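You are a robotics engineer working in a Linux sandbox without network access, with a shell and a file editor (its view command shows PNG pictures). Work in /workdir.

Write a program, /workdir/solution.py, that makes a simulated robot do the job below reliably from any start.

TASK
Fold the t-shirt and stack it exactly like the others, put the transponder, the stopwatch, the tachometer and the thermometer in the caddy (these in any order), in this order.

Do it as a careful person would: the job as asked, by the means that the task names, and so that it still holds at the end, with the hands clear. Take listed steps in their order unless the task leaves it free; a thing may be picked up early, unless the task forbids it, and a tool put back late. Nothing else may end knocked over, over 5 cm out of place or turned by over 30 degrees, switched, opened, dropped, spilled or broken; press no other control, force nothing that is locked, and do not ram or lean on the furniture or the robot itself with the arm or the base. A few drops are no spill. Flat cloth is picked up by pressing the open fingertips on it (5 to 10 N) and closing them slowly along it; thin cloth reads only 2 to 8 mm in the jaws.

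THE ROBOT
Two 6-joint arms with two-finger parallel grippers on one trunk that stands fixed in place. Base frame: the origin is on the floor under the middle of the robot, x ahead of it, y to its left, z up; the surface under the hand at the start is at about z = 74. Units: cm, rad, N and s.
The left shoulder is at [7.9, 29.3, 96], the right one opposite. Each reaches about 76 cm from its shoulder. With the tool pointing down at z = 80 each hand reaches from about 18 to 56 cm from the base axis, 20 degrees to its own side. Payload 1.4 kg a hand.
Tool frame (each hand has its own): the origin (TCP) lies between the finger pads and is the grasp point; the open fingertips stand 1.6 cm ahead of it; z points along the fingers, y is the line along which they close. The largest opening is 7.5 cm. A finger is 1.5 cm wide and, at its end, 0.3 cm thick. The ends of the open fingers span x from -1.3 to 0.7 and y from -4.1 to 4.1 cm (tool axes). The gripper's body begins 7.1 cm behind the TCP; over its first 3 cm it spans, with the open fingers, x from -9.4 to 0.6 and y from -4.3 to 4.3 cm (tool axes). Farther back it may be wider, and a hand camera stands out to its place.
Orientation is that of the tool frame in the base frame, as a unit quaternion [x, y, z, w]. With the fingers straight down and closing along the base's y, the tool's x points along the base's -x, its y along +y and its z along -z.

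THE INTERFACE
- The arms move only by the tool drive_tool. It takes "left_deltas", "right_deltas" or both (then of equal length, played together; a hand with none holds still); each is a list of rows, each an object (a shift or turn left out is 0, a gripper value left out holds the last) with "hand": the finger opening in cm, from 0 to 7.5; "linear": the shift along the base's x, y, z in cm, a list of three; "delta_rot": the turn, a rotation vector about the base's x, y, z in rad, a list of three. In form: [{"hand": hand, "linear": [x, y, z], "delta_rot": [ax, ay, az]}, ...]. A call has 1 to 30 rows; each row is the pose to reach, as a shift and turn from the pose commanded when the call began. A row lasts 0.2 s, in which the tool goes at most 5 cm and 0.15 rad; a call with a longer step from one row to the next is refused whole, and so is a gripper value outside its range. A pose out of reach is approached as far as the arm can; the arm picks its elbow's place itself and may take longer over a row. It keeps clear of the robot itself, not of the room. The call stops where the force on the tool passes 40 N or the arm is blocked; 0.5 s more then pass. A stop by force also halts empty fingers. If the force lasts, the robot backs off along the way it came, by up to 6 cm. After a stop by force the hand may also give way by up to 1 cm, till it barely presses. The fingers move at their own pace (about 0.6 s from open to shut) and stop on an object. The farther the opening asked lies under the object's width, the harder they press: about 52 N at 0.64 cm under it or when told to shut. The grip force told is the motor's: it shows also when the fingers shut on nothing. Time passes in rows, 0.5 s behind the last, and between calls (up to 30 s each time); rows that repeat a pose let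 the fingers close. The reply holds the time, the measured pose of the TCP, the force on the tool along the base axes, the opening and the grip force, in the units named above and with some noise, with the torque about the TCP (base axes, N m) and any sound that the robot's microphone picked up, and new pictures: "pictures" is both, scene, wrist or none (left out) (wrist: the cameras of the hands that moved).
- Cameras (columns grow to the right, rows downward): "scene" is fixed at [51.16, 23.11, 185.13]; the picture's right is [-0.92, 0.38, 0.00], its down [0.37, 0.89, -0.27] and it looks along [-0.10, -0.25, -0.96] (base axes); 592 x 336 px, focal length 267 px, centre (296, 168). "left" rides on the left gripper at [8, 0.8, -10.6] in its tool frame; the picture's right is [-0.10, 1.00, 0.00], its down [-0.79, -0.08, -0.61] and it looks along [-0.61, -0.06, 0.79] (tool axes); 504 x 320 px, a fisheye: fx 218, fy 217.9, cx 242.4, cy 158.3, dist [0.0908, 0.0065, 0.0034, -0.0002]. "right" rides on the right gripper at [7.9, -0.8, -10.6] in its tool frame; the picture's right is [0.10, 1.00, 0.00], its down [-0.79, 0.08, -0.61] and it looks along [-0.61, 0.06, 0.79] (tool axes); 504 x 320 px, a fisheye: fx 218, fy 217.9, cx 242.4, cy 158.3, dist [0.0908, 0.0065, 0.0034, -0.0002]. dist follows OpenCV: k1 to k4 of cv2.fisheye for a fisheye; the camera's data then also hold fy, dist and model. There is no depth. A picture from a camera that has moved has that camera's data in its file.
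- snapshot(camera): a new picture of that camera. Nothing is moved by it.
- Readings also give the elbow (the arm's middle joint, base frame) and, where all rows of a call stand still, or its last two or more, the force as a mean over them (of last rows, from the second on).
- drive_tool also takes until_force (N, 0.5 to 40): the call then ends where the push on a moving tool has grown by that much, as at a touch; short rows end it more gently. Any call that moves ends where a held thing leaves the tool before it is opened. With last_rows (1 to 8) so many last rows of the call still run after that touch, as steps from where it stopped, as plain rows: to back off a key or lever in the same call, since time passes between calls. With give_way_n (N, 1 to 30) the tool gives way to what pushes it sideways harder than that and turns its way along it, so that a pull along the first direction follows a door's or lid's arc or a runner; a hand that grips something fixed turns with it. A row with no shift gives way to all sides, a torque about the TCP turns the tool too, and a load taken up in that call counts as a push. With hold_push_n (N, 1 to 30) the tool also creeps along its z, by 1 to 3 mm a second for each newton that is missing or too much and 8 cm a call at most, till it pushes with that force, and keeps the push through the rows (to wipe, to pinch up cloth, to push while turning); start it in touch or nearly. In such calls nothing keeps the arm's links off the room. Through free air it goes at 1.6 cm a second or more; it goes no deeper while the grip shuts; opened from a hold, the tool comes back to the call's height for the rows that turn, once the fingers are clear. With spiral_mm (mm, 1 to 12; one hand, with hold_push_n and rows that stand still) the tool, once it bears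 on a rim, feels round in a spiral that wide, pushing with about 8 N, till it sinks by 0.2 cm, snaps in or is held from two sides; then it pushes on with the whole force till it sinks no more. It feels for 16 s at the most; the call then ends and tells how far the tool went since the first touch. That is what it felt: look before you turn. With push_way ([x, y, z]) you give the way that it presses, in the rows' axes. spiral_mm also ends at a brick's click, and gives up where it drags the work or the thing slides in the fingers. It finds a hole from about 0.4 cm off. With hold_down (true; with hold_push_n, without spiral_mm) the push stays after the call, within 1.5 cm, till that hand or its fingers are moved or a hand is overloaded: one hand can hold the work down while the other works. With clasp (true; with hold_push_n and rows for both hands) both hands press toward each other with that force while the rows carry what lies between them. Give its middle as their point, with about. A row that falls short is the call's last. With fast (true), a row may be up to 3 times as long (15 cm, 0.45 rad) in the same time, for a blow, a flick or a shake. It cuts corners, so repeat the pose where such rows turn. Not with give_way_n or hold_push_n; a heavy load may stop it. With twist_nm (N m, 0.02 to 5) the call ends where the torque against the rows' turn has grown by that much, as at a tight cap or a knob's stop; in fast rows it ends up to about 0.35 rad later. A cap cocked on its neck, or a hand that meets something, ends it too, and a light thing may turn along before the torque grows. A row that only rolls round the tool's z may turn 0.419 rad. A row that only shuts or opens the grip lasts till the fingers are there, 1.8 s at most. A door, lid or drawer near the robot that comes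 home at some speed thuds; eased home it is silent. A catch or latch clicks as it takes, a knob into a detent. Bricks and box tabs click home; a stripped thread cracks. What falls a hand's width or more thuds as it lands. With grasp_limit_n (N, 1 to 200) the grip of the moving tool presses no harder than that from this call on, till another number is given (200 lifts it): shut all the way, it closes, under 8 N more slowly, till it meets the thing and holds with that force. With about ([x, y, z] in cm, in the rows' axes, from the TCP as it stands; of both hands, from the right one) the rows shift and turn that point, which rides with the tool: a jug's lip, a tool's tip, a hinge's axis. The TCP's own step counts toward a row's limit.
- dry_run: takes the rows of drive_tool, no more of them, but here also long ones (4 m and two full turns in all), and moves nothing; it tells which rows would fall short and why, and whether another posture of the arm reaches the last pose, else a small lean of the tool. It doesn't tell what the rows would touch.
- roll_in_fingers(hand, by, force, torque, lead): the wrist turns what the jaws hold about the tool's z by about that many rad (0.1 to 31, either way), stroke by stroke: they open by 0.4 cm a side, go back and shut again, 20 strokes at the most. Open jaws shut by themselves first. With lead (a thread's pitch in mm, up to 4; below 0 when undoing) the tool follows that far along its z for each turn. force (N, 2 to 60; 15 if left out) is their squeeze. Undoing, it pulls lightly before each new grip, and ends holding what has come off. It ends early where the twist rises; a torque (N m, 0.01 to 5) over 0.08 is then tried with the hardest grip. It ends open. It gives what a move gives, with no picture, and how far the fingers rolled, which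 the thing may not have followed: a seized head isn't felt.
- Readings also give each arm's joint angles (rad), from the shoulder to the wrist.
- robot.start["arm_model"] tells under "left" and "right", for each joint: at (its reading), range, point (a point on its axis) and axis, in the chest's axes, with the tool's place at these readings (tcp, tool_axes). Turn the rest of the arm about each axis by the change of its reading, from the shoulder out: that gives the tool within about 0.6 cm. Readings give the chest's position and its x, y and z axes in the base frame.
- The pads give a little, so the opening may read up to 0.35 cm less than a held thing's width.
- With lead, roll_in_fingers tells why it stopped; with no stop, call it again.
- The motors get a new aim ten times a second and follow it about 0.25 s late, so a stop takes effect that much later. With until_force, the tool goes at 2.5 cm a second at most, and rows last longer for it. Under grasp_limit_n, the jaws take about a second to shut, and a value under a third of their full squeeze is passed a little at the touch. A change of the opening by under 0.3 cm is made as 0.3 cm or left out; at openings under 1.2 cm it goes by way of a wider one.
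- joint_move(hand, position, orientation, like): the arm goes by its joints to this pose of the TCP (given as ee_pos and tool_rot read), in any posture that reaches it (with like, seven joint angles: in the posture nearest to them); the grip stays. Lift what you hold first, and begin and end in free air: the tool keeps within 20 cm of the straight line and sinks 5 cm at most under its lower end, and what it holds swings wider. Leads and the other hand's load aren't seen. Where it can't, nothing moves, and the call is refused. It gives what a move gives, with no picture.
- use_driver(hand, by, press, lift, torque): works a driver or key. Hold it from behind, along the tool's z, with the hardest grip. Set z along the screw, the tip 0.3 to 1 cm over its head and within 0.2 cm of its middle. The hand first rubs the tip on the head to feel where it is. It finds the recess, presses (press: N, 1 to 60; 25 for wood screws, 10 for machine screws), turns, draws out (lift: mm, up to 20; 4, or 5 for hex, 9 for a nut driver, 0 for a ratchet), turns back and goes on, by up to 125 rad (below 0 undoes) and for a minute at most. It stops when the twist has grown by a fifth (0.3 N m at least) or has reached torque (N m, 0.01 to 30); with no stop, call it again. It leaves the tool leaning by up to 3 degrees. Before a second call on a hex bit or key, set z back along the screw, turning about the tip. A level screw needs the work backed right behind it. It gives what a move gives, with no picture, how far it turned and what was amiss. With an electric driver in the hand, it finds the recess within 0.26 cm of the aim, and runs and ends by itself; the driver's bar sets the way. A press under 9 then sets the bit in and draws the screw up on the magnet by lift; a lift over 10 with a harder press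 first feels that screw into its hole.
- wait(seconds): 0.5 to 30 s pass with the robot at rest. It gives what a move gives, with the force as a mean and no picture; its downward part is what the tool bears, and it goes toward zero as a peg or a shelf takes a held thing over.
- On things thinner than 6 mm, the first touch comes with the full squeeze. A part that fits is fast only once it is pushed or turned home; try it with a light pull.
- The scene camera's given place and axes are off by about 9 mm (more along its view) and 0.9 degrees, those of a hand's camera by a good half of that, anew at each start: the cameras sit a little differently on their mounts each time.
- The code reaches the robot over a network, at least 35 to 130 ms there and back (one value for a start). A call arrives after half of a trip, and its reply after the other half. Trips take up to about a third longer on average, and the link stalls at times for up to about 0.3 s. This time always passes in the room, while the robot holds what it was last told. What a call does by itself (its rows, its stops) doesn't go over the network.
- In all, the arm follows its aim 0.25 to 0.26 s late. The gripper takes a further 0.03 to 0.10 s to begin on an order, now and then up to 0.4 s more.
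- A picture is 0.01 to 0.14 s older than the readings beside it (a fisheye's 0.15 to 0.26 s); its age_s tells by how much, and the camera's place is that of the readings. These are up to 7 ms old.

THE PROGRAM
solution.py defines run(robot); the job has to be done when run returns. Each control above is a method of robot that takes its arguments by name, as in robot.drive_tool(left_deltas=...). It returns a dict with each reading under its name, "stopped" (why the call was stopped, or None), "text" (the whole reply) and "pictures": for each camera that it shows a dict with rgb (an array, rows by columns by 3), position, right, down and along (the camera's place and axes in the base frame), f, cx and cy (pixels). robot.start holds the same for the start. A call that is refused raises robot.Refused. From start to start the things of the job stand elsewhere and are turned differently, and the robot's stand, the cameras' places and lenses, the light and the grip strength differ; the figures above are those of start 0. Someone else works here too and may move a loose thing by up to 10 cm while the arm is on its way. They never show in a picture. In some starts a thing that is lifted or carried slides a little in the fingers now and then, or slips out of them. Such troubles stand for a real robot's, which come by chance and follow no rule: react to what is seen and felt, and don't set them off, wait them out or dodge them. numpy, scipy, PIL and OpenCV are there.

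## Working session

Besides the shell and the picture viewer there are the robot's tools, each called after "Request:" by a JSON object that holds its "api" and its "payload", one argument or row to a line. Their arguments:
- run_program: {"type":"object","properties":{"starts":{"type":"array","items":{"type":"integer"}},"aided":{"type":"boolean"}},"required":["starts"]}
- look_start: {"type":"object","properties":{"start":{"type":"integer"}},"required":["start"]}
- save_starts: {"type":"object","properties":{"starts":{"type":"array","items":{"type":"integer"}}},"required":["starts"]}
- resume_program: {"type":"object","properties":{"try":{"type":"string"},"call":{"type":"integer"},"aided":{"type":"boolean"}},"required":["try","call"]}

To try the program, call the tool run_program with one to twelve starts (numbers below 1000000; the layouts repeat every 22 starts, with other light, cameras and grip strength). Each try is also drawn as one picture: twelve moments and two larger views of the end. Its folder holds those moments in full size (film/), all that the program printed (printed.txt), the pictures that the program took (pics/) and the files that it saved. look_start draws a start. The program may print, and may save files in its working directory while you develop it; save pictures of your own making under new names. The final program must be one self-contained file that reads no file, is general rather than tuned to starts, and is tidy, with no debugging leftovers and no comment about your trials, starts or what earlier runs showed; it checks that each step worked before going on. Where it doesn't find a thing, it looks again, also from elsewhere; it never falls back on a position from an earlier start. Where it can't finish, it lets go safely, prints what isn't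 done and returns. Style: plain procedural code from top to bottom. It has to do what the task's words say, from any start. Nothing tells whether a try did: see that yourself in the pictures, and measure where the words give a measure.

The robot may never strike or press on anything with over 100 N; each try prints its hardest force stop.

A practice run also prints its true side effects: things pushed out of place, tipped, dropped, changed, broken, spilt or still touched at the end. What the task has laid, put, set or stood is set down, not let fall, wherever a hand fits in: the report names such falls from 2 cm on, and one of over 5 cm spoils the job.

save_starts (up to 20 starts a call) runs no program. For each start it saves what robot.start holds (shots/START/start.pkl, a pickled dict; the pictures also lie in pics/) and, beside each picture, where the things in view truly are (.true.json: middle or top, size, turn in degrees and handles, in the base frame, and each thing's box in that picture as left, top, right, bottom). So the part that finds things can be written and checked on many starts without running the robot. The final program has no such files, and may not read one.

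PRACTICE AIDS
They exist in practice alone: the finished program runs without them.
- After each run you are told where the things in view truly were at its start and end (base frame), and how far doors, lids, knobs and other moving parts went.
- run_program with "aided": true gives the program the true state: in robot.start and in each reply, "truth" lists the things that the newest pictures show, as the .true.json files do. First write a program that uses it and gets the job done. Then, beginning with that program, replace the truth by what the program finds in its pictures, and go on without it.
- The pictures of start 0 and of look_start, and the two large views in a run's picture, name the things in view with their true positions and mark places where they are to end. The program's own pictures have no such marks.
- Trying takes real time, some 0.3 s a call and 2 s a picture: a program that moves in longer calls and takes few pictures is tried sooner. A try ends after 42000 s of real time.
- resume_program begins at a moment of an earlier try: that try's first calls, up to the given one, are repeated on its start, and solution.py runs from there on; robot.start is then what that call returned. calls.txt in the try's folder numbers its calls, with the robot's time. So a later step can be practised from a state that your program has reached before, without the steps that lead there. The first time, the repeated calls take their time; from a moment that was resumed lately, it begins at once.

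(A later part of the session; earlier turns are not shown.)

```bash
cd /workdir && cat src/c_*.py src/d_cal.py src/e_*.py
```

```text
# ---------------------------------------------------------------- cameras


def camera_axes(picture):
    return np.column_stack([picture["right"], picture["down"], picture["along"]])


def fisheye_radius(picture, angle):
    k, s = picture["dist"], angle * angle
    return angle * (1 + s * (k[0] + s * (k[1] + s * (k[2] + s * k[3]))))


def project(picture, points):
    """Pixels (column, row) of points of the base frame."""
    p = (np.asarray(points, float) - picture["position"]) @ camera_axes(picture)
    if "dist" in picture:
        r = np.maximum(np.hypot(p[..., 0], p[..., 1]), 1e-9)
        scale = fisheye_radius(picture, np.arctan2(r, p[..., 2])) / r
    else:
        scale = 1 / np.maximum(p[..., 2], 1e-6)
    focal = np.array([picture["f"], picture.get("fy", picture["f"])])
    return p[..., :2] * scale[..., None] * focal + [picture["cx"], picture["cy"]]


def rays(picture, pixels):
    """Unit directions in the base frame of pixels (column, row)."""
    focal = np.array([picture["f"], picture.get("fy", picture["f"])])
    p = (np.asarray(pixels, float) - [picture["cx"], picture["cy"]]) / focal
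    r = np.maximum(np.linalg.norm(p, axis=-1, keepdims=True), 1e-9)
    if "dist" in picture:
        angles = np.linspace(0, 1.7, 400)
        angle = np.interp(r, fisheye_radius(picture, angles), angles)
    else:
        angle = np.arctan(r)
    return np.concatenate([p / r * np.sin(angle), np.cos(angle)], -1) @ camera_axes(picture).T


def on_level(picture, pixels, z):
    """Where the rays of these pixels meet the level z."""
    d = rays(picture, pixels)
    return picture["position"] + d * ((z - picture["position"][2]) / np.minimum(d[..., 2:], -1e-3))


def sample(image, pixels):
    pixels = np.asarray(pixels, np.float32)
    return cv2.remap(image, pixels[..., 0], pixels[..., 1], cv2.INTER_LINEAR)


def moved_camera(picture, fix):
    """The picture with its camera shifted by fix[:3] and turned by fix[3:]."""
    axes = turn(fix[3:]) @ camera_axes(picture)
    return dict(picture, position=picture["position"] + fix[:3],
                right=axes[:, 0], down=axes[:, 1], along=axes[:, 2])


# ---------------------------------------------------------------- colours

# name: hue, hue tolerance (OpenCV units), least saturation
COLOURS = {"transponder": (177, 6, 110), "stopwatch": (25, 6, 110), "tachometer": (111, 9, 120),
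           "thermometer": (74, 20, 60), "cloth": (10.5, 6.5, 125), "basket": (103, 10, 60)}
INSTRUMENTS = ("transponder", "stopwatch", "tachometer", "thermometer")


def balanced(picture):
    """The picture's colours scaled so that its large grey surfaces are a neutral 160."""
    rgb = picture["rgb"].astype(np.float32)
    some = rgb[::4, ::4].reshape(-1, 3)
    grey = some[some.min(1) > 0.6 * some.max(1)]
    grey = grey[grey.sum(1) >= np.median(grey.sum(1))]
    return rgb * np.float32(160 / np.maximum(np.median(grey, 0), 1))


def colour_mask(rgb, name):
    hue, tolerance, saturation = COLOURS[name]
    hsv = cv2.cvtColor(rgb, cv2.COLOR_RGB2HSV)
    return ((np.abs((hsv[..., 0] / 2 - hue + 90) % 180 - 90) <= tolerance)
            & (hsv[..., 1] * 255 > saturation) & (hsv[..., 1] * hsv[..., 2] > 20))


def disc(radius):
    size = 2 * int(round(radius)) + 1
    return cv2.getStructuringElement(cv2.MORPH_ELLIPSE, (size, size))


def morph(mask, operation, radius):
    return cv2.morphologyEx(mask.astype(np.uint8), operation, disc(radius)) > 0


def patches(mask, least=1):
    """The connected parts of a mask, largest first."""
    count, labels, stats, _ = cv2.connectedComponentsWithStats(mask.astype(np.uint8))
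    order = sorted(range(1, count), key=lambda i: -stats[i, cv2.CC_STAT_AREA])
    return [labels == i for i in order[:12] if stats[i, cv2.CC_STAT_AREA] >= least]


def pixels_of(mask):
    return np.argwhere(mask)[:, ::-1].astype(np.float32)


def hull_centre(points):
    moments = cv2.moments(cv2.convexHull(np.asarray(points, np.float32)))
    if moments["m00"] < 1e-6:
        return np.mean(points, 0)
    return np.array([moments["m10"], moments["m01"]]) / moments["m00"]

# ---------------------------------------------------------------- finding things and calibrating the cameras

MARK_HEIGHT = {"transponder": 0.9, "stopwatch": 0.9, "tachometer": 1.0, "thermometer": 0.9, "print": 4.0}
MARK_AREA = {"transponder": (5, 30), "stopwatch": (9, 45), "tachometer": (9, 50), "thermometer": (7, 45),
             "print": (35, 110)}
SHUT_TIP = np.array([0.6, 0.0, 1.6])


def on_table(point):
    return 14 < point[0] < 86 and -58 < point[1] < 70


def find_mark(picture, name, near=None, reach=14.0):
    """The outline, in the base frame, of an instrument or of the pile's print if it shows whole, else None."""
    rgb = balanced(picture)
    if name == "print":
        cloth = colour_mask(rgb, "cloth")
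        mask = ndimage.binary_fill_holes(cloth) & ~cloth & (rgb.min(2) > 70)
    else:
        mask = morph(colour_mask(rgb, name), cv2.MORPH_CLOSE, max(150 / (picture["position"][2] - TABLE), 2))
    hidden = np.zeros(mask.shape, bool)
    if "dist" in picture:
        dark = patches(morph(cv2.blur(rgb, (3, 3)).max(2) < 62, cv2.MORPH_OPEN, 2), 500)
        hidden = morph(sum((patch for patch in dark if patch[-40:].any()), hidden), cv2.MORPH_DILATE, 4)
        hidden[:118] = False
    hidden[:2] = hidden[-2:] = hidden[:, :2] = hidden[:, -2:] = True
    background = np.any([np.ptp(rgb, axis=2) < 10 + 0.2 * rgb.max(2)]
                        + [colour_mask(rgb, other) for other in INSTRUMENTS if other != name], axis=0)
    for patch in patches(mask, 15):
        outline = on_level(picture, pixels_of(patch), TABLE + MARK_HEIGHT[name])[:, :2].astype(np.float32)
        centre, area = hull_centre(outline), cv2.contourArea(cv2.convexHull(outline))
        around = morph(patch, cv2.MORPH_DILATE, 5) & ~morph(patch, cv2.MORPH_DILATE, 3)
        alone = name == "print" or background[around].mean() > 0.7
        if (MARK_AREA[name][0] < area < MARK_AREA[name][1] and on_table(centre) and alone and not hidden[patch].any()
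                and (near is None or np.linalg.norm(centre - near[:2]) < reach)):
            return cv2.convexHull(outline)[:, 0]
    return None


def mark_place(name, outline):
    return np.append(hull_centre(outline), TABLE + MARK_HEIGHT[name])


def shut_tip_pixel(picture):
    """Where the shut fingers end in their own camera's picture."""
    window = cv2.GaussianBlur(balanced(picture).max(2), (0, 0), 1)[105:185, 215:270]
    fingers = patches(window < 0.5 * np.median(window[-8:, 15:40]) + 55)
    pixels = pixels_of(fingers[0]) if fingers else np.array([[27.0, 27.0]])
    return pixels[pixels[:, 1] < pixels[:, 1].min() + 2].mean(0) + [215, 105]


def true_tool(picture, fix):
    return tool_at(picture["side"], picture["joints"] + fix[:6])


def corrected(picture, fix):
    """The picture with its camera where the calibration puts it."""
    if "side" not in picture:
        return moved_camera(picture, fix)
    (read, read_axes), (position, axes) = picture["tool"], true_tool(picture, fix)
    camera = axes @ turn(fix[9:12]) @ read_axes.T @ camera_axes(picture)
    return dict(picture, position=position + axes @ ((picture["position"] - read) @ read_axes + fix[6:9]),
                right=camera[:, 0], down=camera[:, 1], along=camera[:, 2])


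def calibrate(pictures, marks):
    """Errors of the scene camera's place and of each arm's joints and camera that make all pictures agree."""
    names, sightings = list(marks), []
    for picture in pictures:
        seen = {name: find_mark(picture, name, marks[name]) for name in names}
        seen = {names.index(name): mark_place(name, outline) for name, outline in seen.items() if outline is not None}
        if seen:
            sightings.append((picture, list(seen), project(picture, list(seen.values()))))
    own = {s: [picture for picture in pictures if picture.get("side") == s] for s in SIDES}
    tips = {s: np.median([shut_tip_pixel(picture) for picture in own[s]], 0) for s in SIDES}
    places = np.array([marks[name] for name in names])

    def split(x):
        return {"scene": x[:6], "left": x[6:18], "right": x[18:30]}

    def misfit(x):
        fixes, points = split(x), places + np.pad(x[30:].reshape(-1, 2), ((0, 0), (0, 1)))
        parts = [x[:3] / 0.7, x[3:6] / 0.01]
        for picture, which, pixels in sightings:
            error = project(corrected(picture, fixes[picture.get("side", "scene")]), points[which]) - pixels
            parts.append(error.ravel() / (1.5 if "side" in picture else 0.5))
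        for s in SIDES:
            position, axes = true_tool(own[s][0], fixes[s])
            parts += [(project(corrected(own[s][0], fixes[s]), position + axes @ SHUT_TIP) - tips[s]) / 1.5,
                      fixes[s] / np.repeat([0.02, 0.05, 0.3, 0.006], 3)]
            parts += [(true_tool(picture, fixes[s])[0] - picture["tool"][0]) / 0.4 for picture in own[s]]
        return np.concatenate(parts)

    x = np.zeros(30 + 2 * len(names))
    for loss, scale in (("soft_l1", 1), ("cauchy", 2)):
        x = optimize.least_squares(misfit, x, loss=loss, f_scale=scale, x_scale="jac", max_nfev=20).x
    return split(x)


def settle(rig, side):
    """Waits till the soft arm has stopped swinging."""
    for _ in range(6):
        position, axes = measured(rig, side)
        rig["reply"] = rig["robot"].wait(seconds=0.5)
        now = measured(rig, side)
        if np.linalg.norm(now[0] - position) < 0.1 and np.linalg.norm(turn_between(axes, now[1])) < 0.006:
            return


def raw_picture(rig, camera):
    if camera == "scene":
        return rig["robot"].snapshot(camera=camera)["pictures"][camera]
    settle(rig, camera)
    picture, tool = rig["robot"].snapshot(camera=camera)["pictures"][camera], measured(rig, camera)
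    return dict(picture, side=camera, tool=tool, joints=joints_for(camera, *tool)[0])


def take_picture(rig, camera):
    return corrected(raw_picture(rig, camera), rig["fixes"][camera])


# ---------------------------------------------------------------- the shirt's shape

CELL = 0.25
PLAN = np.stack(np.meshgrid(np.arange(12, 88, CELL), np.arange(-62, 62, CELL)), -1)
# The flat shirt: across from its middle line, and up from its hem.
HEM_CORNER, ARMPIT, CUFF_BOTTOM, CUFF_TOP = np.array([[15.9, 0], [17.5, 28], [21.3, 27.7], [26.4, 36]])
SHOULDER, NECK_SIDE, PRINT_MIDDLE = np.array([[15.5, 42.9], [5.7, 46.9], [0, 29]])
HALF_SHIRT = np.array([HEM_CORNER, ARMPIT, CUFF_BOTTOM, CUFF_TOP, SHOULDER, NECK_SIDE, [2, 45.6]])
SHIRT = np.vstack([HALF_SHIRT, HALF_SHIRT[::-1] * [-1, 1]])


def plan_view(picture, z):
    """The picture's colours on the cells of the plan, taken to lie at the height z."""
    return sample(balanced(picture), project(picture, np.dstack([PLAN, np.full(PLAN.shape[:2], z)])))


def cells(points):
    return np.clip(np.round((np.asarray(points)[..., :2] - PLAN[0, 0]) / CELL).astype(np.int32),
                   0, np.array(PLAN.shape[1::-1], np.int32) - 1)


def value_at(image, points):
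    index = cells(points)
    return image[index[..., 1], index[..., 0]]


def covered(polygon):
    return cv2.fillPoly(np.zeros(PLAN.shape[:2], np.uint8), [cells(polygon)], 1) > 0


def area_of(mask):
    return mask.sum() * CELL ** 2


def rim(polygon, spacing=0.7):
    """Evenly spaced points round a counterclockwise polygon, and their outward normals."""
    closed = np.vstack([polygon, polygon[:1]])
    run = np.append(0, np.cumsum(np.linalg.norm(np.diff(closed, axis=0), axis=1)))
    points = np.column_stack([np.interp(np.arange(0, run[-1], spacing), run, closed[:, i]) for i in (0, 1)])
    along = ndimage.gaussian_filter1d(points, 0.6 / spacing, axis=0, order=1, mode="wrap")
    return points, along[:, ::-1] * [1, -1] / np.maximum(np.linalg.norm(along, axis=1, keepdims=True), 1e-9)


SHIRT_RIM = rim(SHIRT)


def outline_of(mask):
    """The outer edge of a mask of the plan, counterclockwise."""
    contour = max(cv2.findContours(mask.astype(np.uint8), cv2.RETR_EXTERNAL, cv2.CHAIN_APPROX_NONE)[0], key=len)
    return ndimage.gaussian_filter1d(PLAN[0, 0] + CELL * contour[::-1, 0], 1.0, axis=0, mode="wrap")


def placed(frame, points):
    """Points given in a frame (x, y, angle), in the base frame."""
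    return np.asarray(points, float) @ turn(frame[2] * UP)[:2, :2].T + frame[:2]


def seen_from(frame, points):
    return (np.asarray(points, float)[..., :2] - frame[:2]) @ turn(frame[2] * UP)[:2, :2]


def refined(model, edge, frame, widths):
    """The frame moved till the model's rim lies on the edge, and how well each point of the rim agrees."""
    frame, tree = np.array(frame, float), spatial.cKDTree(np.hstack([edge[0], 2 * edge[1]]))
    for width in widths:
        points, normals = placed(frame, model[0]), placed(frame * [0, 0, 1], model[1])
        distance, nearest = tree.query(np.hstack([points, 2 * normals]))
        weight, arm = np.exp(-0.5 * (distance / width) ** 2), points - frame[:2]
        slope = np.column_stack([normals, arm[:, 0] * normals[:, 1] - arm[:, 1] * normals[:, 0]])
        frame += np.linalg.solve((slope.T * weight) @ slope + np.diag([0.1, 0.1, 10]),
                                 (slope.T * weight) @ ((edge[0][nearest] - points) * normals).sum(1))
    return frame, weight


def match_shirt(mask):
    """The frame in which the flat shirt best explains the cloth's edge, and how well each point of its rim agrees."""
    model, edge, guesses = SHIRT_RIM, rim(outline_of(mask)), []
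    for angle in np.arange(0, 2 * np.pi, 0.1):
        points, normals = (placed([0, 0, angle], part[::2]) for part in model)
        i, j = np.nonzero(normals @ edge[1].T > 0.94)
        origins = np.clip(np.round((edge[0][j] - points[i]) / 1.5).astype(int) + 90, 0, 199)
        votes = cv2.blur(np.bincount(origins @ [200, 1], minlength=40000).reshape(200, 200).astype(np.float32), (3, 3))
        for _ in range(2):
            x, y = np.unravel_index(votes.argmax(), votes.shape)
            guesses.append((votes[x, y], 1.5 * (x - 90), 1.5 * (y - 90), angle))
            votes[max(x - 4, 0):x + 5, max(y - 4, 0):y + 5] = 0
    fits = [refined(model, edge, guess[1:], (3, 2, 1.5, 1.2, 1.2)) for guess in sorted(guesses)[-50:]]
    telling = 1 + 1.5 * (model[0][:, 1] > ARMPIT[1] - 4)
    return max(fits, key=lambda fit: fit[1] @ telling - 0.3 * area_of(mask & ~covered(placed(fit[0], SHIRT))))
```

```bash
cd /workdir && cat src/f_*.py src/g_*.py
```

```text
# ---------------------------------------------------------------- surveying the table

PILE_HALF, PILE_TOP = np.array([11.4, 10.3]), TABLE + 4.1
CADDY_HALF, CADDY_TOP = np.array([8.0, 8.0]), TABLE + 3.5
BASKET_TOP = TABLE + 8.4
ROBOT_PLATE = (4.0, 0.0, 0.0, 13.5, 43.0, 89.0)
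CORNERS = np.array([[1, -1], [1, 1], [-1, 1], [-1, -1]])


class GivenUp(Exception):
    """A part of the job cannot be done."""


def at_height(point, z):
    return np.array([point[0], point[1], z], float)


def footprint(picture, name, top):
    """The cells on which something of this colour and height stands."""
    views = [plan_view(picture, z) for z in (TABLE + 0.6, top - 0.4)]
    if name == "dark":
        masks = [(rgb.max(2) < 72) & (rgb.max(2) > 0) & (np.ptp(rgb, axis=2) < 30) for rgb in views]
    else:
        masks = [colour_mask(rgb, name) for rgb in views]
    return np.logical_and(*(ndimage.binary_fill_holes(morph(mask, cv2.MORPH_CLOSE, 2)) for mask in masks))


def fit_rectangle(mask, half, centre):
    """The frame of a rectangle near centre whose sides lie on the mask's edge, and the share of them that do."""
    model, edge = rim(CORNERS * half), rim(outline_of(mask))
    frame, weight = max((refined(model, edge, [*centre[:2], angle], (4, 3, 2, 1.5, 1, 1)) for angle in (0, 0.5, -0.5)),
                        key=lambda fit: fit[1].sum() - abs(fit[0][2]))
    return frame, weight.mean()


def find_pile(picture, near):
    for patch in patches(morph(footprint(picture, "cloth", PILE_TOP), cv2.MORPH_OPEN, 6), 250 / CELL ** 2):
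        if value_at(patch, near):
            frame, share = fit_rectangle(patch, PILE_HALF, near)
            if share > 0.45:
                return (*frame, *PILE_HALF, PILE_TOP)
    return None


def find_caddy(picture):
    dark = footprint(picture, "dark", CADDY_TOP) & (PLAN[..., 0] > 18)
    fits = [fit_rectangle(morph(patch, cv2.MORPH_DILATE, 8) & dark, CADDY_HALF, PLAN[patch].mean(0))
            for patch in patches(morph(dark, cv2.MORPH_OPEN, 18), 120 / CELL ** 2)]
    frame, share = max(fits, key=lambda fit: fit[1], default=(None, 0))
    return (*frame, *CADDY_HALF, CADDY_TOP) if share > 0.55 else None


def box_round(points, top):
    centre, size, degrees = cv2.minAreaRect(np.asarray(points, np.float32))
    return (*centre, np.radians(degrees), size[0] / 2, size[1] / 2, top)


def overview(rig):
    """Draws both hands in before the chest, where they hide neither the pile nor the caddy."""
    withdraw(rig, {s: pose_at(s, [21, 14 * SIGN[s], 103], -0.5 * SIGN[s]) for s in SIDES}, {s: 0 for s in SIDES})


def find_marks(pictures, fixes):
    """Outlines of the instruments and the pile's print, each from the first picture that shows it whole."""
    marks = {}
    for picture, name in itertools.product(pictures, MARK_HEIGHT):
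        if name not in marks:
            outline = find_mark(corrected(picture, fixes[picture.get("side", "scene")]), name)
            if outline is not None:
                marks[name] = outline
    return marks


def survey(rig):
    """Calibrates the cameras against each other and finds the pile, the caddy and all that is in the way."""
    overview(rig)
    pictures = [raw_picture(rig, "scene"), rig["robot"].start["pictures"]["scene"]]
    places = {name: mark_place(name, outline) for name, outline in find_marks(pictures, rig["fixes"]).items()}
    instruments = [place for name, place in places.items() if name != "print"]
    targets = {"left": np.mean(instruments, 0) if instruments else ARM_BASE["left"] + [45, 0, 0],
               "right": places.get("print", ARM_BASE["right"] + [20, 0, 0])}
    views = {"left": ((-16, -4, 26, 0), (-1, -4, 13, 0), (-6, -8, 14, 0.6), (-18, -2, 24, 0.25)),
             "right": ((1, 0, 29, 0), (1, 3, 16, 0), (4, 5, 20, -1.2), (13, 22, 25, 1.1))}
    for i in range(4):
        drive(rig, *free_way(rig, {s: pose_at(s, at_height(targets[s], TABLE) + views[s][i][:3], views[s][i][3])
                                   for s in SIDES}))
        pictures += [raw_picture(rig, s) for s in SIDES]
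    places = {name: mark_place(name, outline) for name, outline in find_marks(pictures, rig["fixes"]).items()}
    if "print" not in places:
        raise GivenUp("the pile of folded shirts was not found")
    rig["fixes"] = calibrate(pictures, places)
    for name, outline in find_marks(pictures, rig["fixes"]).items():
        if name != "print":
            rig["boxes"][name] = box_round(outline, TABLE + 2)
    for picture in (corrected(p, rig["fixes"][p.get("side", "scene")]) for p in pictures):
        if "pile" not in rig["boxes"] and (box := find_pile(picture, places["print"] + [5.3, 0, 0])):
            rig["boxes"]["pile"] = box
        if "caddy" not in rig["boxes"] and (box := find_caddy(picture)):
            rig["boxes"]["caddy"] = box
        if "basket" not in rig["boxes"]:
            for patch in patches(morph(footprint(picture, "basket", BASKET_TOP), cv2.MORPH_OPEN, 6), 2500)[:1]:
                rig["boxes"]["basket"] = box_round(PLAN[morph(patch, cv2.MORPH_DILATE, 3)], BASKET_TOP)
    if not {"pile", "caddy"} <= set(rig["boxes"]):
        raise GivenUp("the pile or the caddy was not found")
    outermost = max(box[1] + max(box[3:5]) for name, box in rig["boxes"].items() if name not in ("plate", "bound"))
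    rig["boxes"]["bound"] = (50, max(outermost + 2, rig["boxes"]["caddy"][1] + 17) + 20, 0, 60, 20, 200)
    rig["middle"] = (rig["boxes"]["pile"][1] + PILE_HALF[1] + rig["boxes"]["caddy"][1] - CADDY_HALF[1]) / 2
    note_survey(rig)


def parked(rig, side):
    beside = rig["boxes"]["caddy"][1] + 4 if side == "left" else rig["boxes"]["pile"][1] - 2
    return pose_at(side, [22, beside, 101], 0)


def shirt_mask(rig, picture):
    """The cells that the loose shirt covers, and those of them that show its white print."""
    rgb, pile = plan_view(picture, TABLE + 0.5), np.array(rig["boxes"]["pile"])
    cloth = colour_mask(rgb, "cloth") & (PLAN[..., 1] > pile[1])
    for z in (TABLE, PILE_TOP):
        corners = [at_height(corner, z) for corner in placed(pile, CORNERS * (PILE_HALF + 1))]
        cloth &= ~covered(on_level(picture, project(picture, corners), TABLE + 0.5))
    found = patches(morph(cloth, cv2.MORPH_OPEN, 2), 60 / CELL ** 2)
    if not found:
        return None, None
    mask = ndimage.binary_fill_holes(found[0])
    return mask, mask & ~cloth & (rgb.min(2) > 100)


def look_at_shirt(rig):
    """Parks the hands and looks at the loose shirt from above, or else with the hands' cameras."""
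    withdraw(rig, {s: parked(rig, s) for s in SIDES})
    for camera in ("scene",) + SIDES:
        mask, white = shirt_mask(rig, take_picture(rig, camera))
        if mask is not None:
            note("LOOK", brief())
            return mask, white
    raise GivenUp("the shirt was not found")


# ---------------------------------------------------------------- pinching cloth

CLOTH_IN_JAWS = 0.08
NEAREST_X = 20.5
# Kinds of pinch: how far inside the edge one finger presses, the opening, how much lower the other is, and the force.
SHEET = {"bite": 2.8, "gap": 5.2, "dip": 0.3, "force": 6}
HEAP = {"bite": 3.2, "gap": 5.8, "dip": 0.4, "force": 6}
LAYERS = {"bite": 3.8, "gap": 6.5, "dip": 0.9, "force": 7}
PACKET = {"bite": 4.6, "gap": 7.5, "dip": 1.4, "force": 7}


def table_gaps(rig, points):
    """How far points of the table are from the things that stand on it."""
    boxes = [box for name, box in rig["boxes"].items() if name != "plate"]
    return box_gaps(boxes, np.insert(np.asarray(points)[:, :2], 2, TABLE - 9, axis=1))


def edge_spot(rig, mask, target, kind, inward=None):
    """The point a bite inside the cloth's free edge where that is nearest to target, and the way inward there."""
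    outline = outline_of(mask)
    crowding = np.maximum(2.2 - table_gaps(rig, outline), 0) + np.maximum(NEAREST_X - 1.5 - outline[:, 0], 0)
    point = outline[(np.linalg.norm(outline - target[:2], axis=1) + 9 * crowding).argmin()]
    way = unit(PLAN[mask & (np.linalg.norm(PLAN - point, axis=2) < 5)].mean(0) - point)
    return clear_spot(rig, point + kind["bite"] * way, angle_of(way) if inward is None else inward, kind)


def clear_spot(rig, point, inward, kind):
    """The spot with its way inward turned till the outer finger comes down clear of other things."""
    point, angles = at_height(point, TOUCH_LEVEL), inward + 0.2 * np.arange(-7, 8)
    outer = np.array([point - kind["gap"] * level(angle) for angle in angles])
    crowding = np.maximum(2.2 - table_gaps(rig, outer), 0) + np.maximum(NEAREST_X - 3 - outer[:, 0], 0)
    return point, angles[(np.abs(angles - inward) + 2 * crowding).argmin()]


def held(point, yaw, travel=0.0, lead=0.0):
    """A wish for fingertips at the point, with the hand leaning ahead of them along the direction of travel."""
    return np.asarray(point, float), tool_axes(yaw, lead, travel + np.pi)


def plan_pinch(rig, spots, kind, turns=None):
    """Axes for pinching each hand's spot that leave its wrist room for the turn to come, and their cost."""
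    def wishes(side):
        (point, inward), spin = spots[side], turns[side] if turns else 0
        for roll in wrapped(inward + np.array([0.5, -0.5]) * np.pi - bearing(side, point)):
            wish = held(point - 1.5 * level(inward), roll + bearing(side, point), inward,
                        -kind["dip"] / kind["gap"])
            yield wish, (max(abs(roll) - 1.7, 0) ** 2 + 0.5 * max(abs(roll + spin) - 1.7, 0) ** 2 + 0.03 * roll ** 2
                         + failed_before(rig, (point, wish[1])))

    best = (None, np.inf)
    for choice in sorted(itertools.product(*map(wishes, spots)), key=lambda choice: sum(c[1] for c in choice)):
        strain = sum(c[1] for c in choice)
        if strain + 0.15 < best[1]:
            poses, cost = arranged(rig, {s: c[0] for s, c in zip(spots, choice)}, even=7)
            best = min(best, ({s: poses[s][1] for s in spots}, strain + cost), key=lambda plan: plan[1])
    return best


def holding(rig):
    return [s for s in SIDES if s in rig["shut on cloth"] and opening(rig, s) > CLOTH_IN_JAWS]


def let_go(rig, ways):
    """Opens the fingers, strokes the edge that they held along each hand's way, and takes them up."""
    rig["shut on cloth"] -= set(ways)
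    ends = {}
    for s, way in ways.items():
        tip = true_tip(rig, s)
        end = np.maximum(tip + way + 2 * UP, [min(tip[0], NEAREST_X), -np.inf, 0])
        ends[s] = end + max(3.5 - box_gaps(rig["boxes"].values(), [end])[0], 0) * UP
    path = [{s: (ends[s], rig["aim"][s][1]) for s in ways},
            {s: (np.maximum(ends[s] + 8 * UP, [NEAREST_X + 1, -np.inf, 0]), rig["aim"][s][1]) for s in ways}]
    drive(rig, stage(hands={s: 3.5 for s in ways}), *way_through(rig, path, (2.2, 4.5)))


def pinch(rig, spots, plan, kind):
    """Presses one fingertip on each spot and draws the other toward it from outside. True if all hands hold cloth."""
    def at(height, width, force=0.0):
        poses = {}
        for s in sides:
            (point, inward), closing = spots[s], plan[s][:, 1] * np.sign(plan[s][:, 1] @ level(spots[s][1]))
            point = (point + deeper * level(inward) - closing * [1, 1, 0] * width / 2
                     + (height + abs(closing[2]) * width / 2) * UP)
            poses[s] = aimed(rig, s, within_reach(s, *tip_pose(point, plan[s])), force)
        return poses, {s: width for s in sides}

    note("PINCH", {s: (spots[s][0][:2], round(spots[s][1], 2), plan[s][:, 2].round(2).tolist(), round(yaw_of(plan[s]), 2)) for s in spots})
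    sides, gap, deeper = list(spots), kind["gap"], 0
    approach = free_way(rig, *at(11, gap))
    for deeper in (0, 1.3):
        force = kind["force"] + 1.5 * deeper
        if not (drive(rig, *approach, stage(*at(3, gap), step=2.1), stage(*at(0, gap), step=1.1),
                      stage(*at(0, gap, force), step=2))
                and all(true_tip(rig, s)[2] < spots[s][0][2] + 2.3 + kind["dip"] / 2 for s in sides)
                and drive(rig, *[stage(*at(0, width, force)) for width in np.linspace(gap, 0, int(gap / 1.2) + 1)[1:]],
                          stage(hands={s: 0 for s in sides}))):
            break
        rig["shut on cloth"] |= set(sides)
        sides, approach = [s for s in spots if s not in holding(rig)], []
        if not sides:
            return True
    rig["failed grips"] += [(spots[s][0], plan[s]) for s in sides]
    let_go(rig, {s: -3 * level(spots[s][1]) for s in spots})
    return False


def put_down(rig):
    """After a slip or a stop: lowers into the free space whatever the hands still hold up, and lets go."""
    sides = [s for s in holding(rig) if true_tip(rig, s)[2] > TABLE + 12]
    if len(sides) == 1:
        let_go(rig, {OTHER[sides[0]]: 0})
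        drive(rig, stage({OTHER[sides[0]]: parked(rig, OTHER[sides[0]])}))
    if sides:
        across = {s: rig["middle"] + 10 * SIGN[s] * (len(sides) - 1) for s in sides}
        glide(rig, [{s: held([x, across[s], z], bearing(s, [x, across[s]])) for s in sides}
                    for x, z in ((52, max(true_tip(rig, sides[0])[2], TABLE + 30)), (32, TABLE + 5))], 4.8)
    let_go(rig, dict.fromkeys(sides or SIDES, 0))
```

```bash
cd /workdir && cat src/h_*.py src/i_*.py
```

```text
# ---------------------------------------------------------------- spreading the shirt

HANG_Z = 135.0
CHEST_X = 44.5
# Where a side of the flat shirt is gripped, and outside points that lie nearest to those places.
SIDE_GRIPS = np.array([[13.9, 2.0], [21.0, 36.2]])
SIDE_TARGETS = np.array([[23.0, -7.0], [25.0, 42.5]])
SIDE_DROPS = (30.5, 36.5)


def watch_pose(rig, side):
    return pose_at(side, [33, rig["middle"] + 23 * SIGN[side], 98], -0.7 * SIGN[side], 0.9)


def hanging_length(picture, top):
    """How far the cloth in a hand's picture hangs down below the point top."""
    mask = morph(colour_mask(cv2.blur(balanced(picture), (3, 3)), "cloth"), cv2.MORPH_OPEN, 1)
    eye, forward, lengths = picture["position"], unit((top - picture["position"]) * [1, 1, 0]), [25]
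    for patch in patches(mask, 60):
        d = rays(picture, pixels_of(patch))
        points = eye + d * ((top - eye) @ forward / np.maximum(d @ forward, 0.01))[:, None]
        if np.median(np.linalg.norm(points[:, :2] - top[:2], axis=1)) < 11:
            lengths.append(top[2] - points[:, 2].min())
    return min(max(lengths), 54)


def corners_of(rig, mask):
    """Places where the cloth's edge juts out, and how sharply; far ones count more, as they hung free when it was laid."""
    outline, corners = outline_of(mask), []
    fullness = cv2.filter2D(mask.astype(np.float32), -1, disc(5 / CELL) / disc(5 / CELL).sum())
    score = (0.004 * np.minimum(outline[:, 0], 62) - np.maximum(value_at(fullness, outline), 0.25)
             + 0.01 * np.minimum(np.linalg.norm(outline - PLAN[mask].mean(0), axis=1), 14)
             - 0.1 * np.maximum(4 - table_gaps(rig, outline), 0))
    for point, _ in rig["failed grips"][-6:]:
        score[np.linalg.norm(outline - point[:2], axis=1) < 6] -= 0.15
    for _ in range(6):
        corners.append((outline[score.argmax()], score.max()))
        score[np.linalg.norm(outline - corners[-1][0], axis=1) < 7] -= 1
    return corners


def pick_up_corner(rig, mask):
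    """One hand takes a corner of the heap. Gives that hand, or None."""
    for corner, _ in corners_of(rig, mask):
        spot = edge_spot(rig, mask, corner, HEAP)
        plans = {s: plan_pinch(rig, {s: spot}, HEAP) for s in SIDES}
        side = min(SIDES, key=lambda s: plans[s][1])
        if plans[side][1] < 2:
            break
    return side if pinch(rig, {side: spot}, plans[side][0], HEAP) else None


def take_far_end(rig, holder):
    """The holder hangs the shirt up and trails its end over the table, where the other hand takes it.

    Gives the length of cloth between the hands, or None."""
    taker = OTHER[holder]
    top, away = np.array([47, rig["middle"] + 7 * SIGN[taker], HANG_Z]), np.array([0, SIGN[holder], 0])
    rising = at_height((rig["aim"][holder][0] * 2 + top) / 3, max(rig["aim"][holder][0][2], TABLE + 26))
    drive(rig, stage({holder: pose_at(holder, rising), taker: parked(rig, taker)}),
          stage({holder: pose_at(holder, top), taker: watch_pose(rig, taker)}, {taker: 7}, hold=2))
    if holding(rig) != [holder]:
        return None
    length = hanging_length(take_picture(rig, taker), fingertip(measured(rig, holder)))
    note("LENGTH", round(length, 1), brief())
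    end = at_height(top + 30 * away, TABLE + max(length - 19, 8))
    drive(rig, stage({holder: pose_at(holder, at_height(top + away, TABLE + length + 2))}),
          stage({holder: pose_at(holder, end, -0.8 * SIGN[holder])}, step=4))
    mask = shirt_mask(rig, take_picture(rig, "scene"))[0]
    if mask is None or holding(rig) != [holder]:
        return None
    spots = {taker: edge_spot(rig, mask, end - 200 * away, HEAP)}
    return length - 2.5 if pinch(rig, spots, plan_pinch(rig, spots, HEAP)[0], HEAP) else None


def lay_out(ends, drops, travel, yaws, final_yaws):
    """The path on which the hanging shirt is trailed onto the table, till the fingertips are at their ends."""
    path = []
    for share, back, up, lead in ((1, 14, 12, 0), (1, 6, 1, 0), (0.5, 1, 0, 0.2), (0, 5, 5.5, 0.4), (0, 0, 2.2, 0.5)):
        path.append({})
        for s in SIDES:
            point = at_height(ends[s], TABLE + share * drops[s] + up) - (share * drops[s] + back) * level(travel)
            point[0] = np.clip(point[0], NEAREST_X, 70)
            path[-1][s] = held(point, yaws[s] if share else final_yaws[s], travel, lead)
    return path


def open_up(rig, holder):
    """From a hold in one hand: takes the shirt by two far ends, pulls it open and lays it down."""
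    for last in (False, False, True):
        span = take_far_end(rig, holder)
        if span is None:
            return put_down(rig)
        taker = OTHER[holder]
        lifted = {taker: held([47, rig["middle"] + (span - 25) * SIGN[taker], TABLE + 32], -SIGN[taker]),
                  holder: held([47, rig["middle"] + 21 * SIGN[holder], TABLE + 32], -SIGN[holder])}
        if span > 43 or last:
            break
        glide(rig, [lifted], 4.8)
        let_go(rig, {holder: [0, 6 * SIGN[holder], 0]})
        holder = taker
    yaws = {s: -1.2 * SIGN[s] for s in SIDES}
    paths = [lay_out({s: [27, rig["middle"] + SIGN[s] * width / 2] for s in SIDES}, dict.fromkeys(SIDES, 24),
                     np.pi, yaws, yaws) for width in (span, min(span, 43))]
    if glide(rig, [lifted] + paths[0][:3] + paths[1][3:], 4.4):
        return let_go(rig, dict.fromkeys(SIDES, 5 * level(np.pi)))
    return put_down(rig)


def roles(frame):
    """For a shirt that lies sideways: the hand at its hem, the hand at its collar, and the sign of its near side."""
    return ("left", "right", 1) if np.cos(frame[2]) < 0 else ("right", "left", -1)


def awkwardness(rig, frame):
    """How badly a flat shirt lies for being folded: too close to other things, or too far to reach."""
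    hem_hand, collar_hand, near = roles(frame)
    reaches = ((collar_hand, (7.5, 2.5), 56), (hem_hand, (-7.5, 42.5), 66), (hem_hand, (8, 42), 55),
               (collar_hand, (-21, 36), 60), (hem_hand, (-14, 2), 57))
    return (sum(max(np.linalg.norm(placed(frame, [near * u, v]) - ARM_BASE[s][:2]) - easy, 0) ** 2
                for s, (u, v), easy in reaches) / 10
            + (np.maximum(2.5 - table_gaps(rig, placed(frame, SHIRT_RIM[0][::3])), 0) ** 2).sum() / 4
            + 40 * np.sin(frame[2]) ** 2 + max(23 - placed(frame, SIDE_GRIPS * [near, 1])[:, 0].min(), 0) ** 2)


def best_place(rig, facing):
    """The frame, about this angle, in which the flat shirt lies best."""
    frames = [np.append([CHEST_X, rig["middle"] + y] - placed([0, 0, angle], [0, 36]) * [1, 0.65], angle)
              for y in np.arange(-9, 9.1, 0.75) for angle in facing + np.arange(-0.24, 0.25, 0.06)]
    return min(frames, key=lambda frame: awkwardness(rig, frame))


def relay(rig, options):
    """Takes the shirt at two spots, hangs it up and lays it down again, in the best of these ways. True if it did.

    A way is its cost, each hand's spot, end and length of hanging cloth, the direction of travel, and if it turns over."""
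    best = (np.inf,)
    for cost, spots, ends, *rest in sorted(options, key=lambda option: option[0])[:4]:
        twist = wrapped(angle_of(ends["left"] - ends["right"]) - angle_of(spots["left"][0] - spots["right"][0]))
        cost += 0.2 * twist ** 2 + 9 * max(abs(twist) - 2.1, 0)
        if cost < min(best[0], 9):
            plan, strain = plan_pinch(rig, spots, SHEET, dict.fromkeys(SIDES, twist))
            note("SIDE option", round(cost, 2), "twist", round(twist, 2), "travel", round(rest[1], 2), "plan", round(strain, 2))
            if strain < 3.5 and cost + strain < best[0]:
                best = (cost + strain, plan, twist, spots, ends, *rest)
    if len(best) == 1:
        return False
    _, plan, twist, spots, ends, drops, travel, over = best
    if pinch(rig, spots, plan, SHEET):
        slack = {s: (yaw_of(plan[s]) + twist - travel) % np.pi - np.pi / 2 for s in SIDES}
        yaws = {s: yaw_of(plan[s]) + twist - slack[s] for s in SIDES}
        path = lay_out(ends, drops, travel, yaws, {s: yaws[s] + slack[s] * (1 - 2 * over) for s in SIDES})
        start, top = (np.mean([points[s][0] for s in SIDES], 0) for points in (spots, path[0]))
        lift = []
        for share, height in ((0.02, 0.15), (0.3, 0.5), (0.75, 0.95)):
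            arms = {s: (1 - height) * turn(share * twist * UP) @ (spots[s][0] - start)
                    + height * turn((share - 1) * twist * UP) @ (path[0][s][0] - top) for s in SIDES}
            lift.append({s: held(start + [share, share, height] * (top - start) + arms[s],
                                 yaw_of(plan[s]) + share * (twist - slack[s])) for s in SIDES})
        if glide(rig, lift + path, (4, 4.8, 4.8, 2.2, 3, 4.4, 4, 2)):
            let_go(rig, dict.fromkeys(SIDES, 5.5 * level(travel)))
        else:
            put_down(rig)
        rig["last held"] = list(ends.values())
    return True


def side_spots(rig, mask, frame, side):
    """The spots at the hem corner and the sleeve on one side of the shirt, and how cleanly these two lie."""
    edge, spots, clean = rim(outline_of(mask)), [], []
    for grip, target in zip(SIDE_GRIPS * [side, 1], SIDE_TARGETS * [side, 1]):
        part = np.linalg.norm(SHIRT_RIM[0] - grip, axis=1) < 12
        local, weight = refined([a[part] for a in SHIRT_RIM], edge, frame, (3, 2, 1.5, 1, 1))
        spots.append(edge_spot(rig, mask, placed(local if weight.mean() > 0.7 else frame, target), SHEET))
        clean.append(weight.mean() - 0.04 * np.linalg.norm(spots[-1][0][:2] - placed(frame, grip)))
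    return spots, clean


def lay_by_side(rig, mask, frame, face_up):
    """Takes a hem corner and the sleeve above it, and lays the shirt down sideways with its front below."""
    options = []
    for side, goal in itertools.product((1, -1), rig["places"]):
        hands, laid_side = roles(goal)[:2], -side if face_up else side
        spots, clean = side_spots(rig, mask, frame, side)
        ends = placed(goal, SIDE_GRIPS * [laid_side, 1])
        span = np.linalg.norm(ends[1] - ends[0])
        slack = span - np.clip(np.linalg.norm(spots[1][0] - spots[0][0]) + 1, span - 4, span) + SLACK
        ends += np.outer([0.5, -0.5], unit(ends[1] - ends[0])) * slack
        again = sum(np.linalg.norm(point[:2] - last) < 7 for point, _ in spots for last in rig["last held"])
        note("CLEAN", side, np.round(clean, 2).tolist(), again)
        options.append((2.5 * (2 - sum(clean)) + 0.35 * again + 0.05 * awkwardness(rig, goal), dict(zip(hands, spots)),
                        dict(zip(hands, ends)), dict(zip(hands, SIDE_DROPS)), goal[2] + np.pi * (laid_side < 0), face_up))
    return relay(rig, options)


def lay_by_corners(rig, mask):
    """Takes two corners of the half open shirt that may be the ends of one of its sides, and lays it down by them."""
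    options = []
    for (a, sharp_a), (b, sharp_b) in itertools.combinations(corners_of(rig, mask), 2):
        spots = dict(zip(SIDES, (edge_spot(rig, mask, point, SHEET) for point in sorted((a, b), key=lambda p: -p[1]))))
        span = np.linalg.norm(spots["left"][0] - spots["right"][0])
        if 24 < span < 42:
            ends = {s: np.array([26, rig["middle"] + SIGN[s] * span / 2]) for s in SIDES}
            options.append((2 - 10 * (sharp_a + sharp_b) + 0.08 * abs(span - 34), spots, ends,
                            dict.fromkeys(SIDES, 34), np.pi, False))
    return relay(rig, options)


def lies_flat(rig, mask, frame):
    """Whether the body and the shoulders lie spread, and where they can be folded."""
    body = covered(placed(frame, np.column_stack([np.clip(SHIRT[:, 0], -14, 14), SHIRT[:, 1]])))
    whole = covered(placed(frame, SHIRT))
    missing = [area_of(morph(part, cv2.MORPH_ERODE, 1.3 / CELL) & ~mask) for part in (body, whole)]
    note("FLAT missing", missing, "outside", area_of(mask & ~morph(whole, cv2.MORPH_DILATE, 1.5 / CELL)), "awkward", round(awkwardness(rig, frame), 1))
    return (missing[0] < 10 and missing[1] < 70 and area_of(mask & ~morph(whole, cv2.MORPH_DILATE, 1.5 / CELL)) < 25
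            and awkwardness(rig, frame) < min(awkwardness(rig, place) for place in rig["places"]) + 25)


def spread_shirt(rig):
    """Works on the shirt till it lies flat and face down. Gives its mask and frame."""
    rig["places"], rig["last held"], guessed = [best_place(rig, facing) for facing in (0, np.pi)], [], False
    note("PLACES", [(p.round(2).tolist(), round(awkwardness(rig, p), 1)) for p in rig["places"]])
    for _ in range(16):
        mask, white = look_at_shirt(rig)
        frame, agreement = match_shirt(mask)
        face_up = area_of(white & (np.linalg.norm(PLAN - placed(frame, PRINT_MIDDLE), axis=2) < 9)) > 8
        note_match(frame, agreement, mask, white, face_up)
        if not face_up and lies_flat(rig, mask, frame):
            return mask, frame
        if agreement.mean() > 0.3 and area_of(mask) > 920 and lay_by_side(rig, mask, frame, face_up):
            continue
        guessed = area_of(mask) > 650 and not guessed and lay_by_corners(rig, mask)
        if not guessed and (holder := pick_up_corner(rig, mask)):
            open_up(rig, holder)
    raise GivenUp("the shirt could not be spread flat")



# ---------------------------------------------------------------- folding and stacking the shirt

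HEM_HALF, SHOULDER_HALF = 9.6, 10.7
STRIP_HALF = np.array([[HEM_HALF, 0], [SHOULDER_HALF, 44.7], NECK_SIDE, [2, 45.6]])
STRIP = np.vstack([STRIP_HALF, STRIP_HALF[::-1] * [-1, 1]])


def fold_over(rig, spots, ends, kind, landing):
    """Pinches the spots and carries them over on arcs to their ends. True if nothing slipped."""
    def mirrored(yaw):
        return -2 * ((yaw - travel) % np.pi - np.pi / 2)

    ways = {s: at_height(ends[s], TOUCH_LEVEL) - spots[s][0] for s in spots}
    travel = angle_of(sum(ways.values()))
    plan, cost = plan_pinch(rig, spots, kind, {s: mirrored(spots[s][1] + np.pi / 2) for s in spots})
    note("FOLD", {s: w[:2] for s, w in ways.items()}, "cost", round(cost, 2))
    if not pinch(rig, spots, plan, kind):
        return False
    path = [{s: held(spots[s][0] + (1 - np.cos(np.pi * t)) / 2 * way
                     + (0.41 * np.sin(np.pi * t) * np.linalg.norm(way) + landing * np.sqrt(t)) * UP,
                     yaw_of(plan[s]) + t * mirrored(yaw_of(plan[s])), travel, 0.6 * t) for s, way in ways.items()}
            for t in np.linspace(0, 1, 7)[1:]]
    done = glide(rig, path, (3, 4, 4, 4, 4, 2.5))
    note("LANDED", {s: true_tip(rig, s) - path[-1][s][0] for s in spots})
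    let_go(rig, dict.fromkeys(spots, 5 * level(travel)))
    return done


def trued(mask, frame, shape):
    """The frame of this shape refitted so that it runs from the middle of the hem to the middle of the neck."""
    model, edge, ends = rim(shape), rim(outline_of(mask)), []
    for v, part in ((0, model[0][:, 1] < 14), (NECK_SIDE[1], model[0][:, 1] > 38)):
        ends.append(placed(refined([a[part] for a in model], edge, frame, (2, 1.5, 1, 1))[0], [0, v]))
    angle = angle_of(ends[1] - ends[0]) - np.pi / 2
    return np.append(ends[1] - placed([0, 0, angle], [0, NECK_SIDE[1]]), angle)


def fold_side(rig, mask, frame, side):
    """Folds one side with its sleeve onto the back."""
    travel = frame[2] + np.pi * (side > 0)
    (hem, _), (sleeve, _) = side_spots(rig, mask, frame, side)[0]
    spots = dict(zip(roles(frame), (clear_spot(rig, hem + 0.5 * level(travel - 0.8 * side), travel, SHEET),
                                    clear_spot(rig, sleeve, travel + 0.6 * side, SHEET))))
    ends = {}
    for s, (point, _) in spots.items():
        u, v = seen_from(frame, point)
        ends[s] = point + max(2 * (side * u - np.interp(v, STRIP_HALF[:2, 1], STRIP_HALF[:2, 0])) - 0.8, 3) * level(travel)
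    return fold_over(rig, spots, ends, SHEET, 1.8)


def half_width(mask, frame, side):
    """How far the cloth reaches to one side of the frame's middle line, in bands from the hem to the shoulders."""
    u, v = seen_from(frame, outline_of(mask)).T
    return np.array([np.max(side * u[np.abs(v - band) < 3], initial=0) for band in (4, 10, 16, 22, 28, 34, 40)])


def corner_spot(rig, mask, frame, side, end, kind):
    """The spot for pinching a corner of the folded shirt along its diagonal."""
    points = seen_from(frame, outline_of(mask)) * [side, end]
    tip = points[points.sum(1).argmax()]
    corner = points[np.linalg.norm(points - tip, axis=1) < 5].max(0)
    corner -= (corner.sum() - tip.sum()) / 2 + kind["bite"] / np.sqrt(2)
    return clear_spot(rig, placed(frame, corner * [side, end]), frame[2] + angle_of([-side, -end]), kind)


def fold_hem(rig, mask, frame):
    """Folds the hem up onto the shoulders."""
    hem_hand, collar_hand, near = roles(frame)
    spots, ends = {}, {}
    for s, side in ((collar_hand, near), (hem_hand, -near)):
        spots[s] = corner_spot(rig, mask, frame, side, -1, LAYERS)
        ends[s] = placed(frame, seen_from(frame, spots[s][0]) * [1, 0] + [0.4 * side, 41.6])
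    return fold_over(rig, spots, ends, LAYERS, 2.8)


def stack_packet(rig, mask, frame):
    """Takes the folded shirt by two corners, lets it hang, and trails it onto the pile with its front up."""
    pile = np.array(rig["boxes"]["pile"])
    u, v = seen_from(frame, outline_of(mask)).T
    crease, neck = np.percentile(v, [6, 99])
    centre, half = np.array([np.percentile(u, [8, 92]).mean(), (crease + neck) / 2]), (neck - crease) / 2
    spots = {s: corner_spot(rig, mask, frame, SIGN[s], END, PACKET) for s in SIDES}
    twist, travel = wrapped(pile[2] + np.pi / 2 - frame[2]), pile[2] + np.pi * (END < 0)
    plan, cost = plan_pinch(rig, spots, PACKET, {s: twist - END * SIGN[s] * np.pi / 4 - bearing(s, pile)
                                                 + bearing(s, spots[s][0]) for s in SIDES})
    note("STACK length", round(neck - crease, 1), "width", np.percentile(u, [8, 92]), "cost", round(cost, 2))
    if not pinch(rig, spots, plan, PACKET):
        return False
    grips = {s: seen_from(frame, true_tip(rig, s)) - centre for s in SIDES}
    line = (grips["left"][1] + grips["right"][1]) / 2
    drop = half + END * line
    slack = {s: (yaw_of(plan[s]) - frame[2] + np.pi / 2) % np.pi - np.pi / 2 for s in SIDES}

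    def both(middle, z, share, lying, lead=0.0):
        return {s: held(at_height(placed([*middle, frame[2] + share * twist], (grips[s] - [0, line]) * [1, lying]), z),
                        yaw_of(plan[s]) + share * twist + (max(lying, -0.4) - 1) * slack[s], travel, lead) for s in SIDES}

    def over_pile(run, height, lying):
        return both(np.maximum(placed(pile, [END * (run - half), 0]), [19.5, -np.inf]), PILE_TOP + height, 1, lying,
                    -0.7 * lying)

    above, high = placed(frame, centre + [0, line - 0.4 * END * drop]), PILE_TOP + drop + 4
    edge = np.maximum(placed(pile, [-END * half, 0]), [22, -np.inf])
    carry = [both(placed(frame, centre + [0, line - END]), TABLE + 8, 0, 0.7), both(above, TABLE + drop + 2, 0, 0),
             both(0.8 * above + 0.2 * edge, high, 0.35, 0), both(0.45 * above + 0.55 * edge, high, 0.8, 0),
             both(edge, high, 1, 0), over_pile(-4, drop + 2.5, 0)]
    lay = [over_pile(-1, drop - 1.5, 0), over_pile(0.5 * drop, 0.5 * drop + 2, -0.5), over_pile(drop - 3, 5.5, -1),
           over_pile(drop, 2.3, -1)]
    if not (glide(rig, carry, (3, 3.5, 3.5, 3.5, 3, 2)) and peek(rig) and glide(rig, lay, (2, 2.5, 2.5, 1.5))):
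        put_down(rig)
        return False
    note("LANDED", {s: true_tip(rig, s) - lay[-1][s][0] for s in spots}, grips)
    peek(rig)
    let_go(rig, {s: 4 * level(pile[2] + angle_of([END, SIGN[s]])) + UP for s in SIDES})
    return True


def fold_sides(rig, mask, frame):
    """Folds both sides in. Gives the mask of the strip, or None if a side has not come to lie on the back."""
    for side in np.array([-1, 1]) * roles(frame)[2]:
        for _ in range(2):
            fold_side(rig, mask, frame, side)
            mask = look_at_shirt(rig)[0]
            note("HALF", side, half_width(mask, frame, side))
            if half_width(mask, frame, side).max() < 14:
                break
        else:
            return None
    return mask


def fold_shirt(rig):
    for _ in range(4):
        mask, frame = spread_shirt(rig)
        frame = trued(mask, frame, SHIRT)
        mask = fold_sides(rig, mask, frame)
        if mask is None:
            continue
        frame = trued(mask, frame, STRIP)
        for _ in range(2):
            fold_hem(rig, mask, frame)
            mask = look_at_shirt(rig)[0]
            if area_of(mask) < 800:
                break
        for _ in range(2):
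            if stack_packet(rig, mask, frame):
                overview(rig)
                return final_look(rig)
            mask = look_at_shirt(rig)[0]
    raise GivenUp("the shirt is not folded")
```

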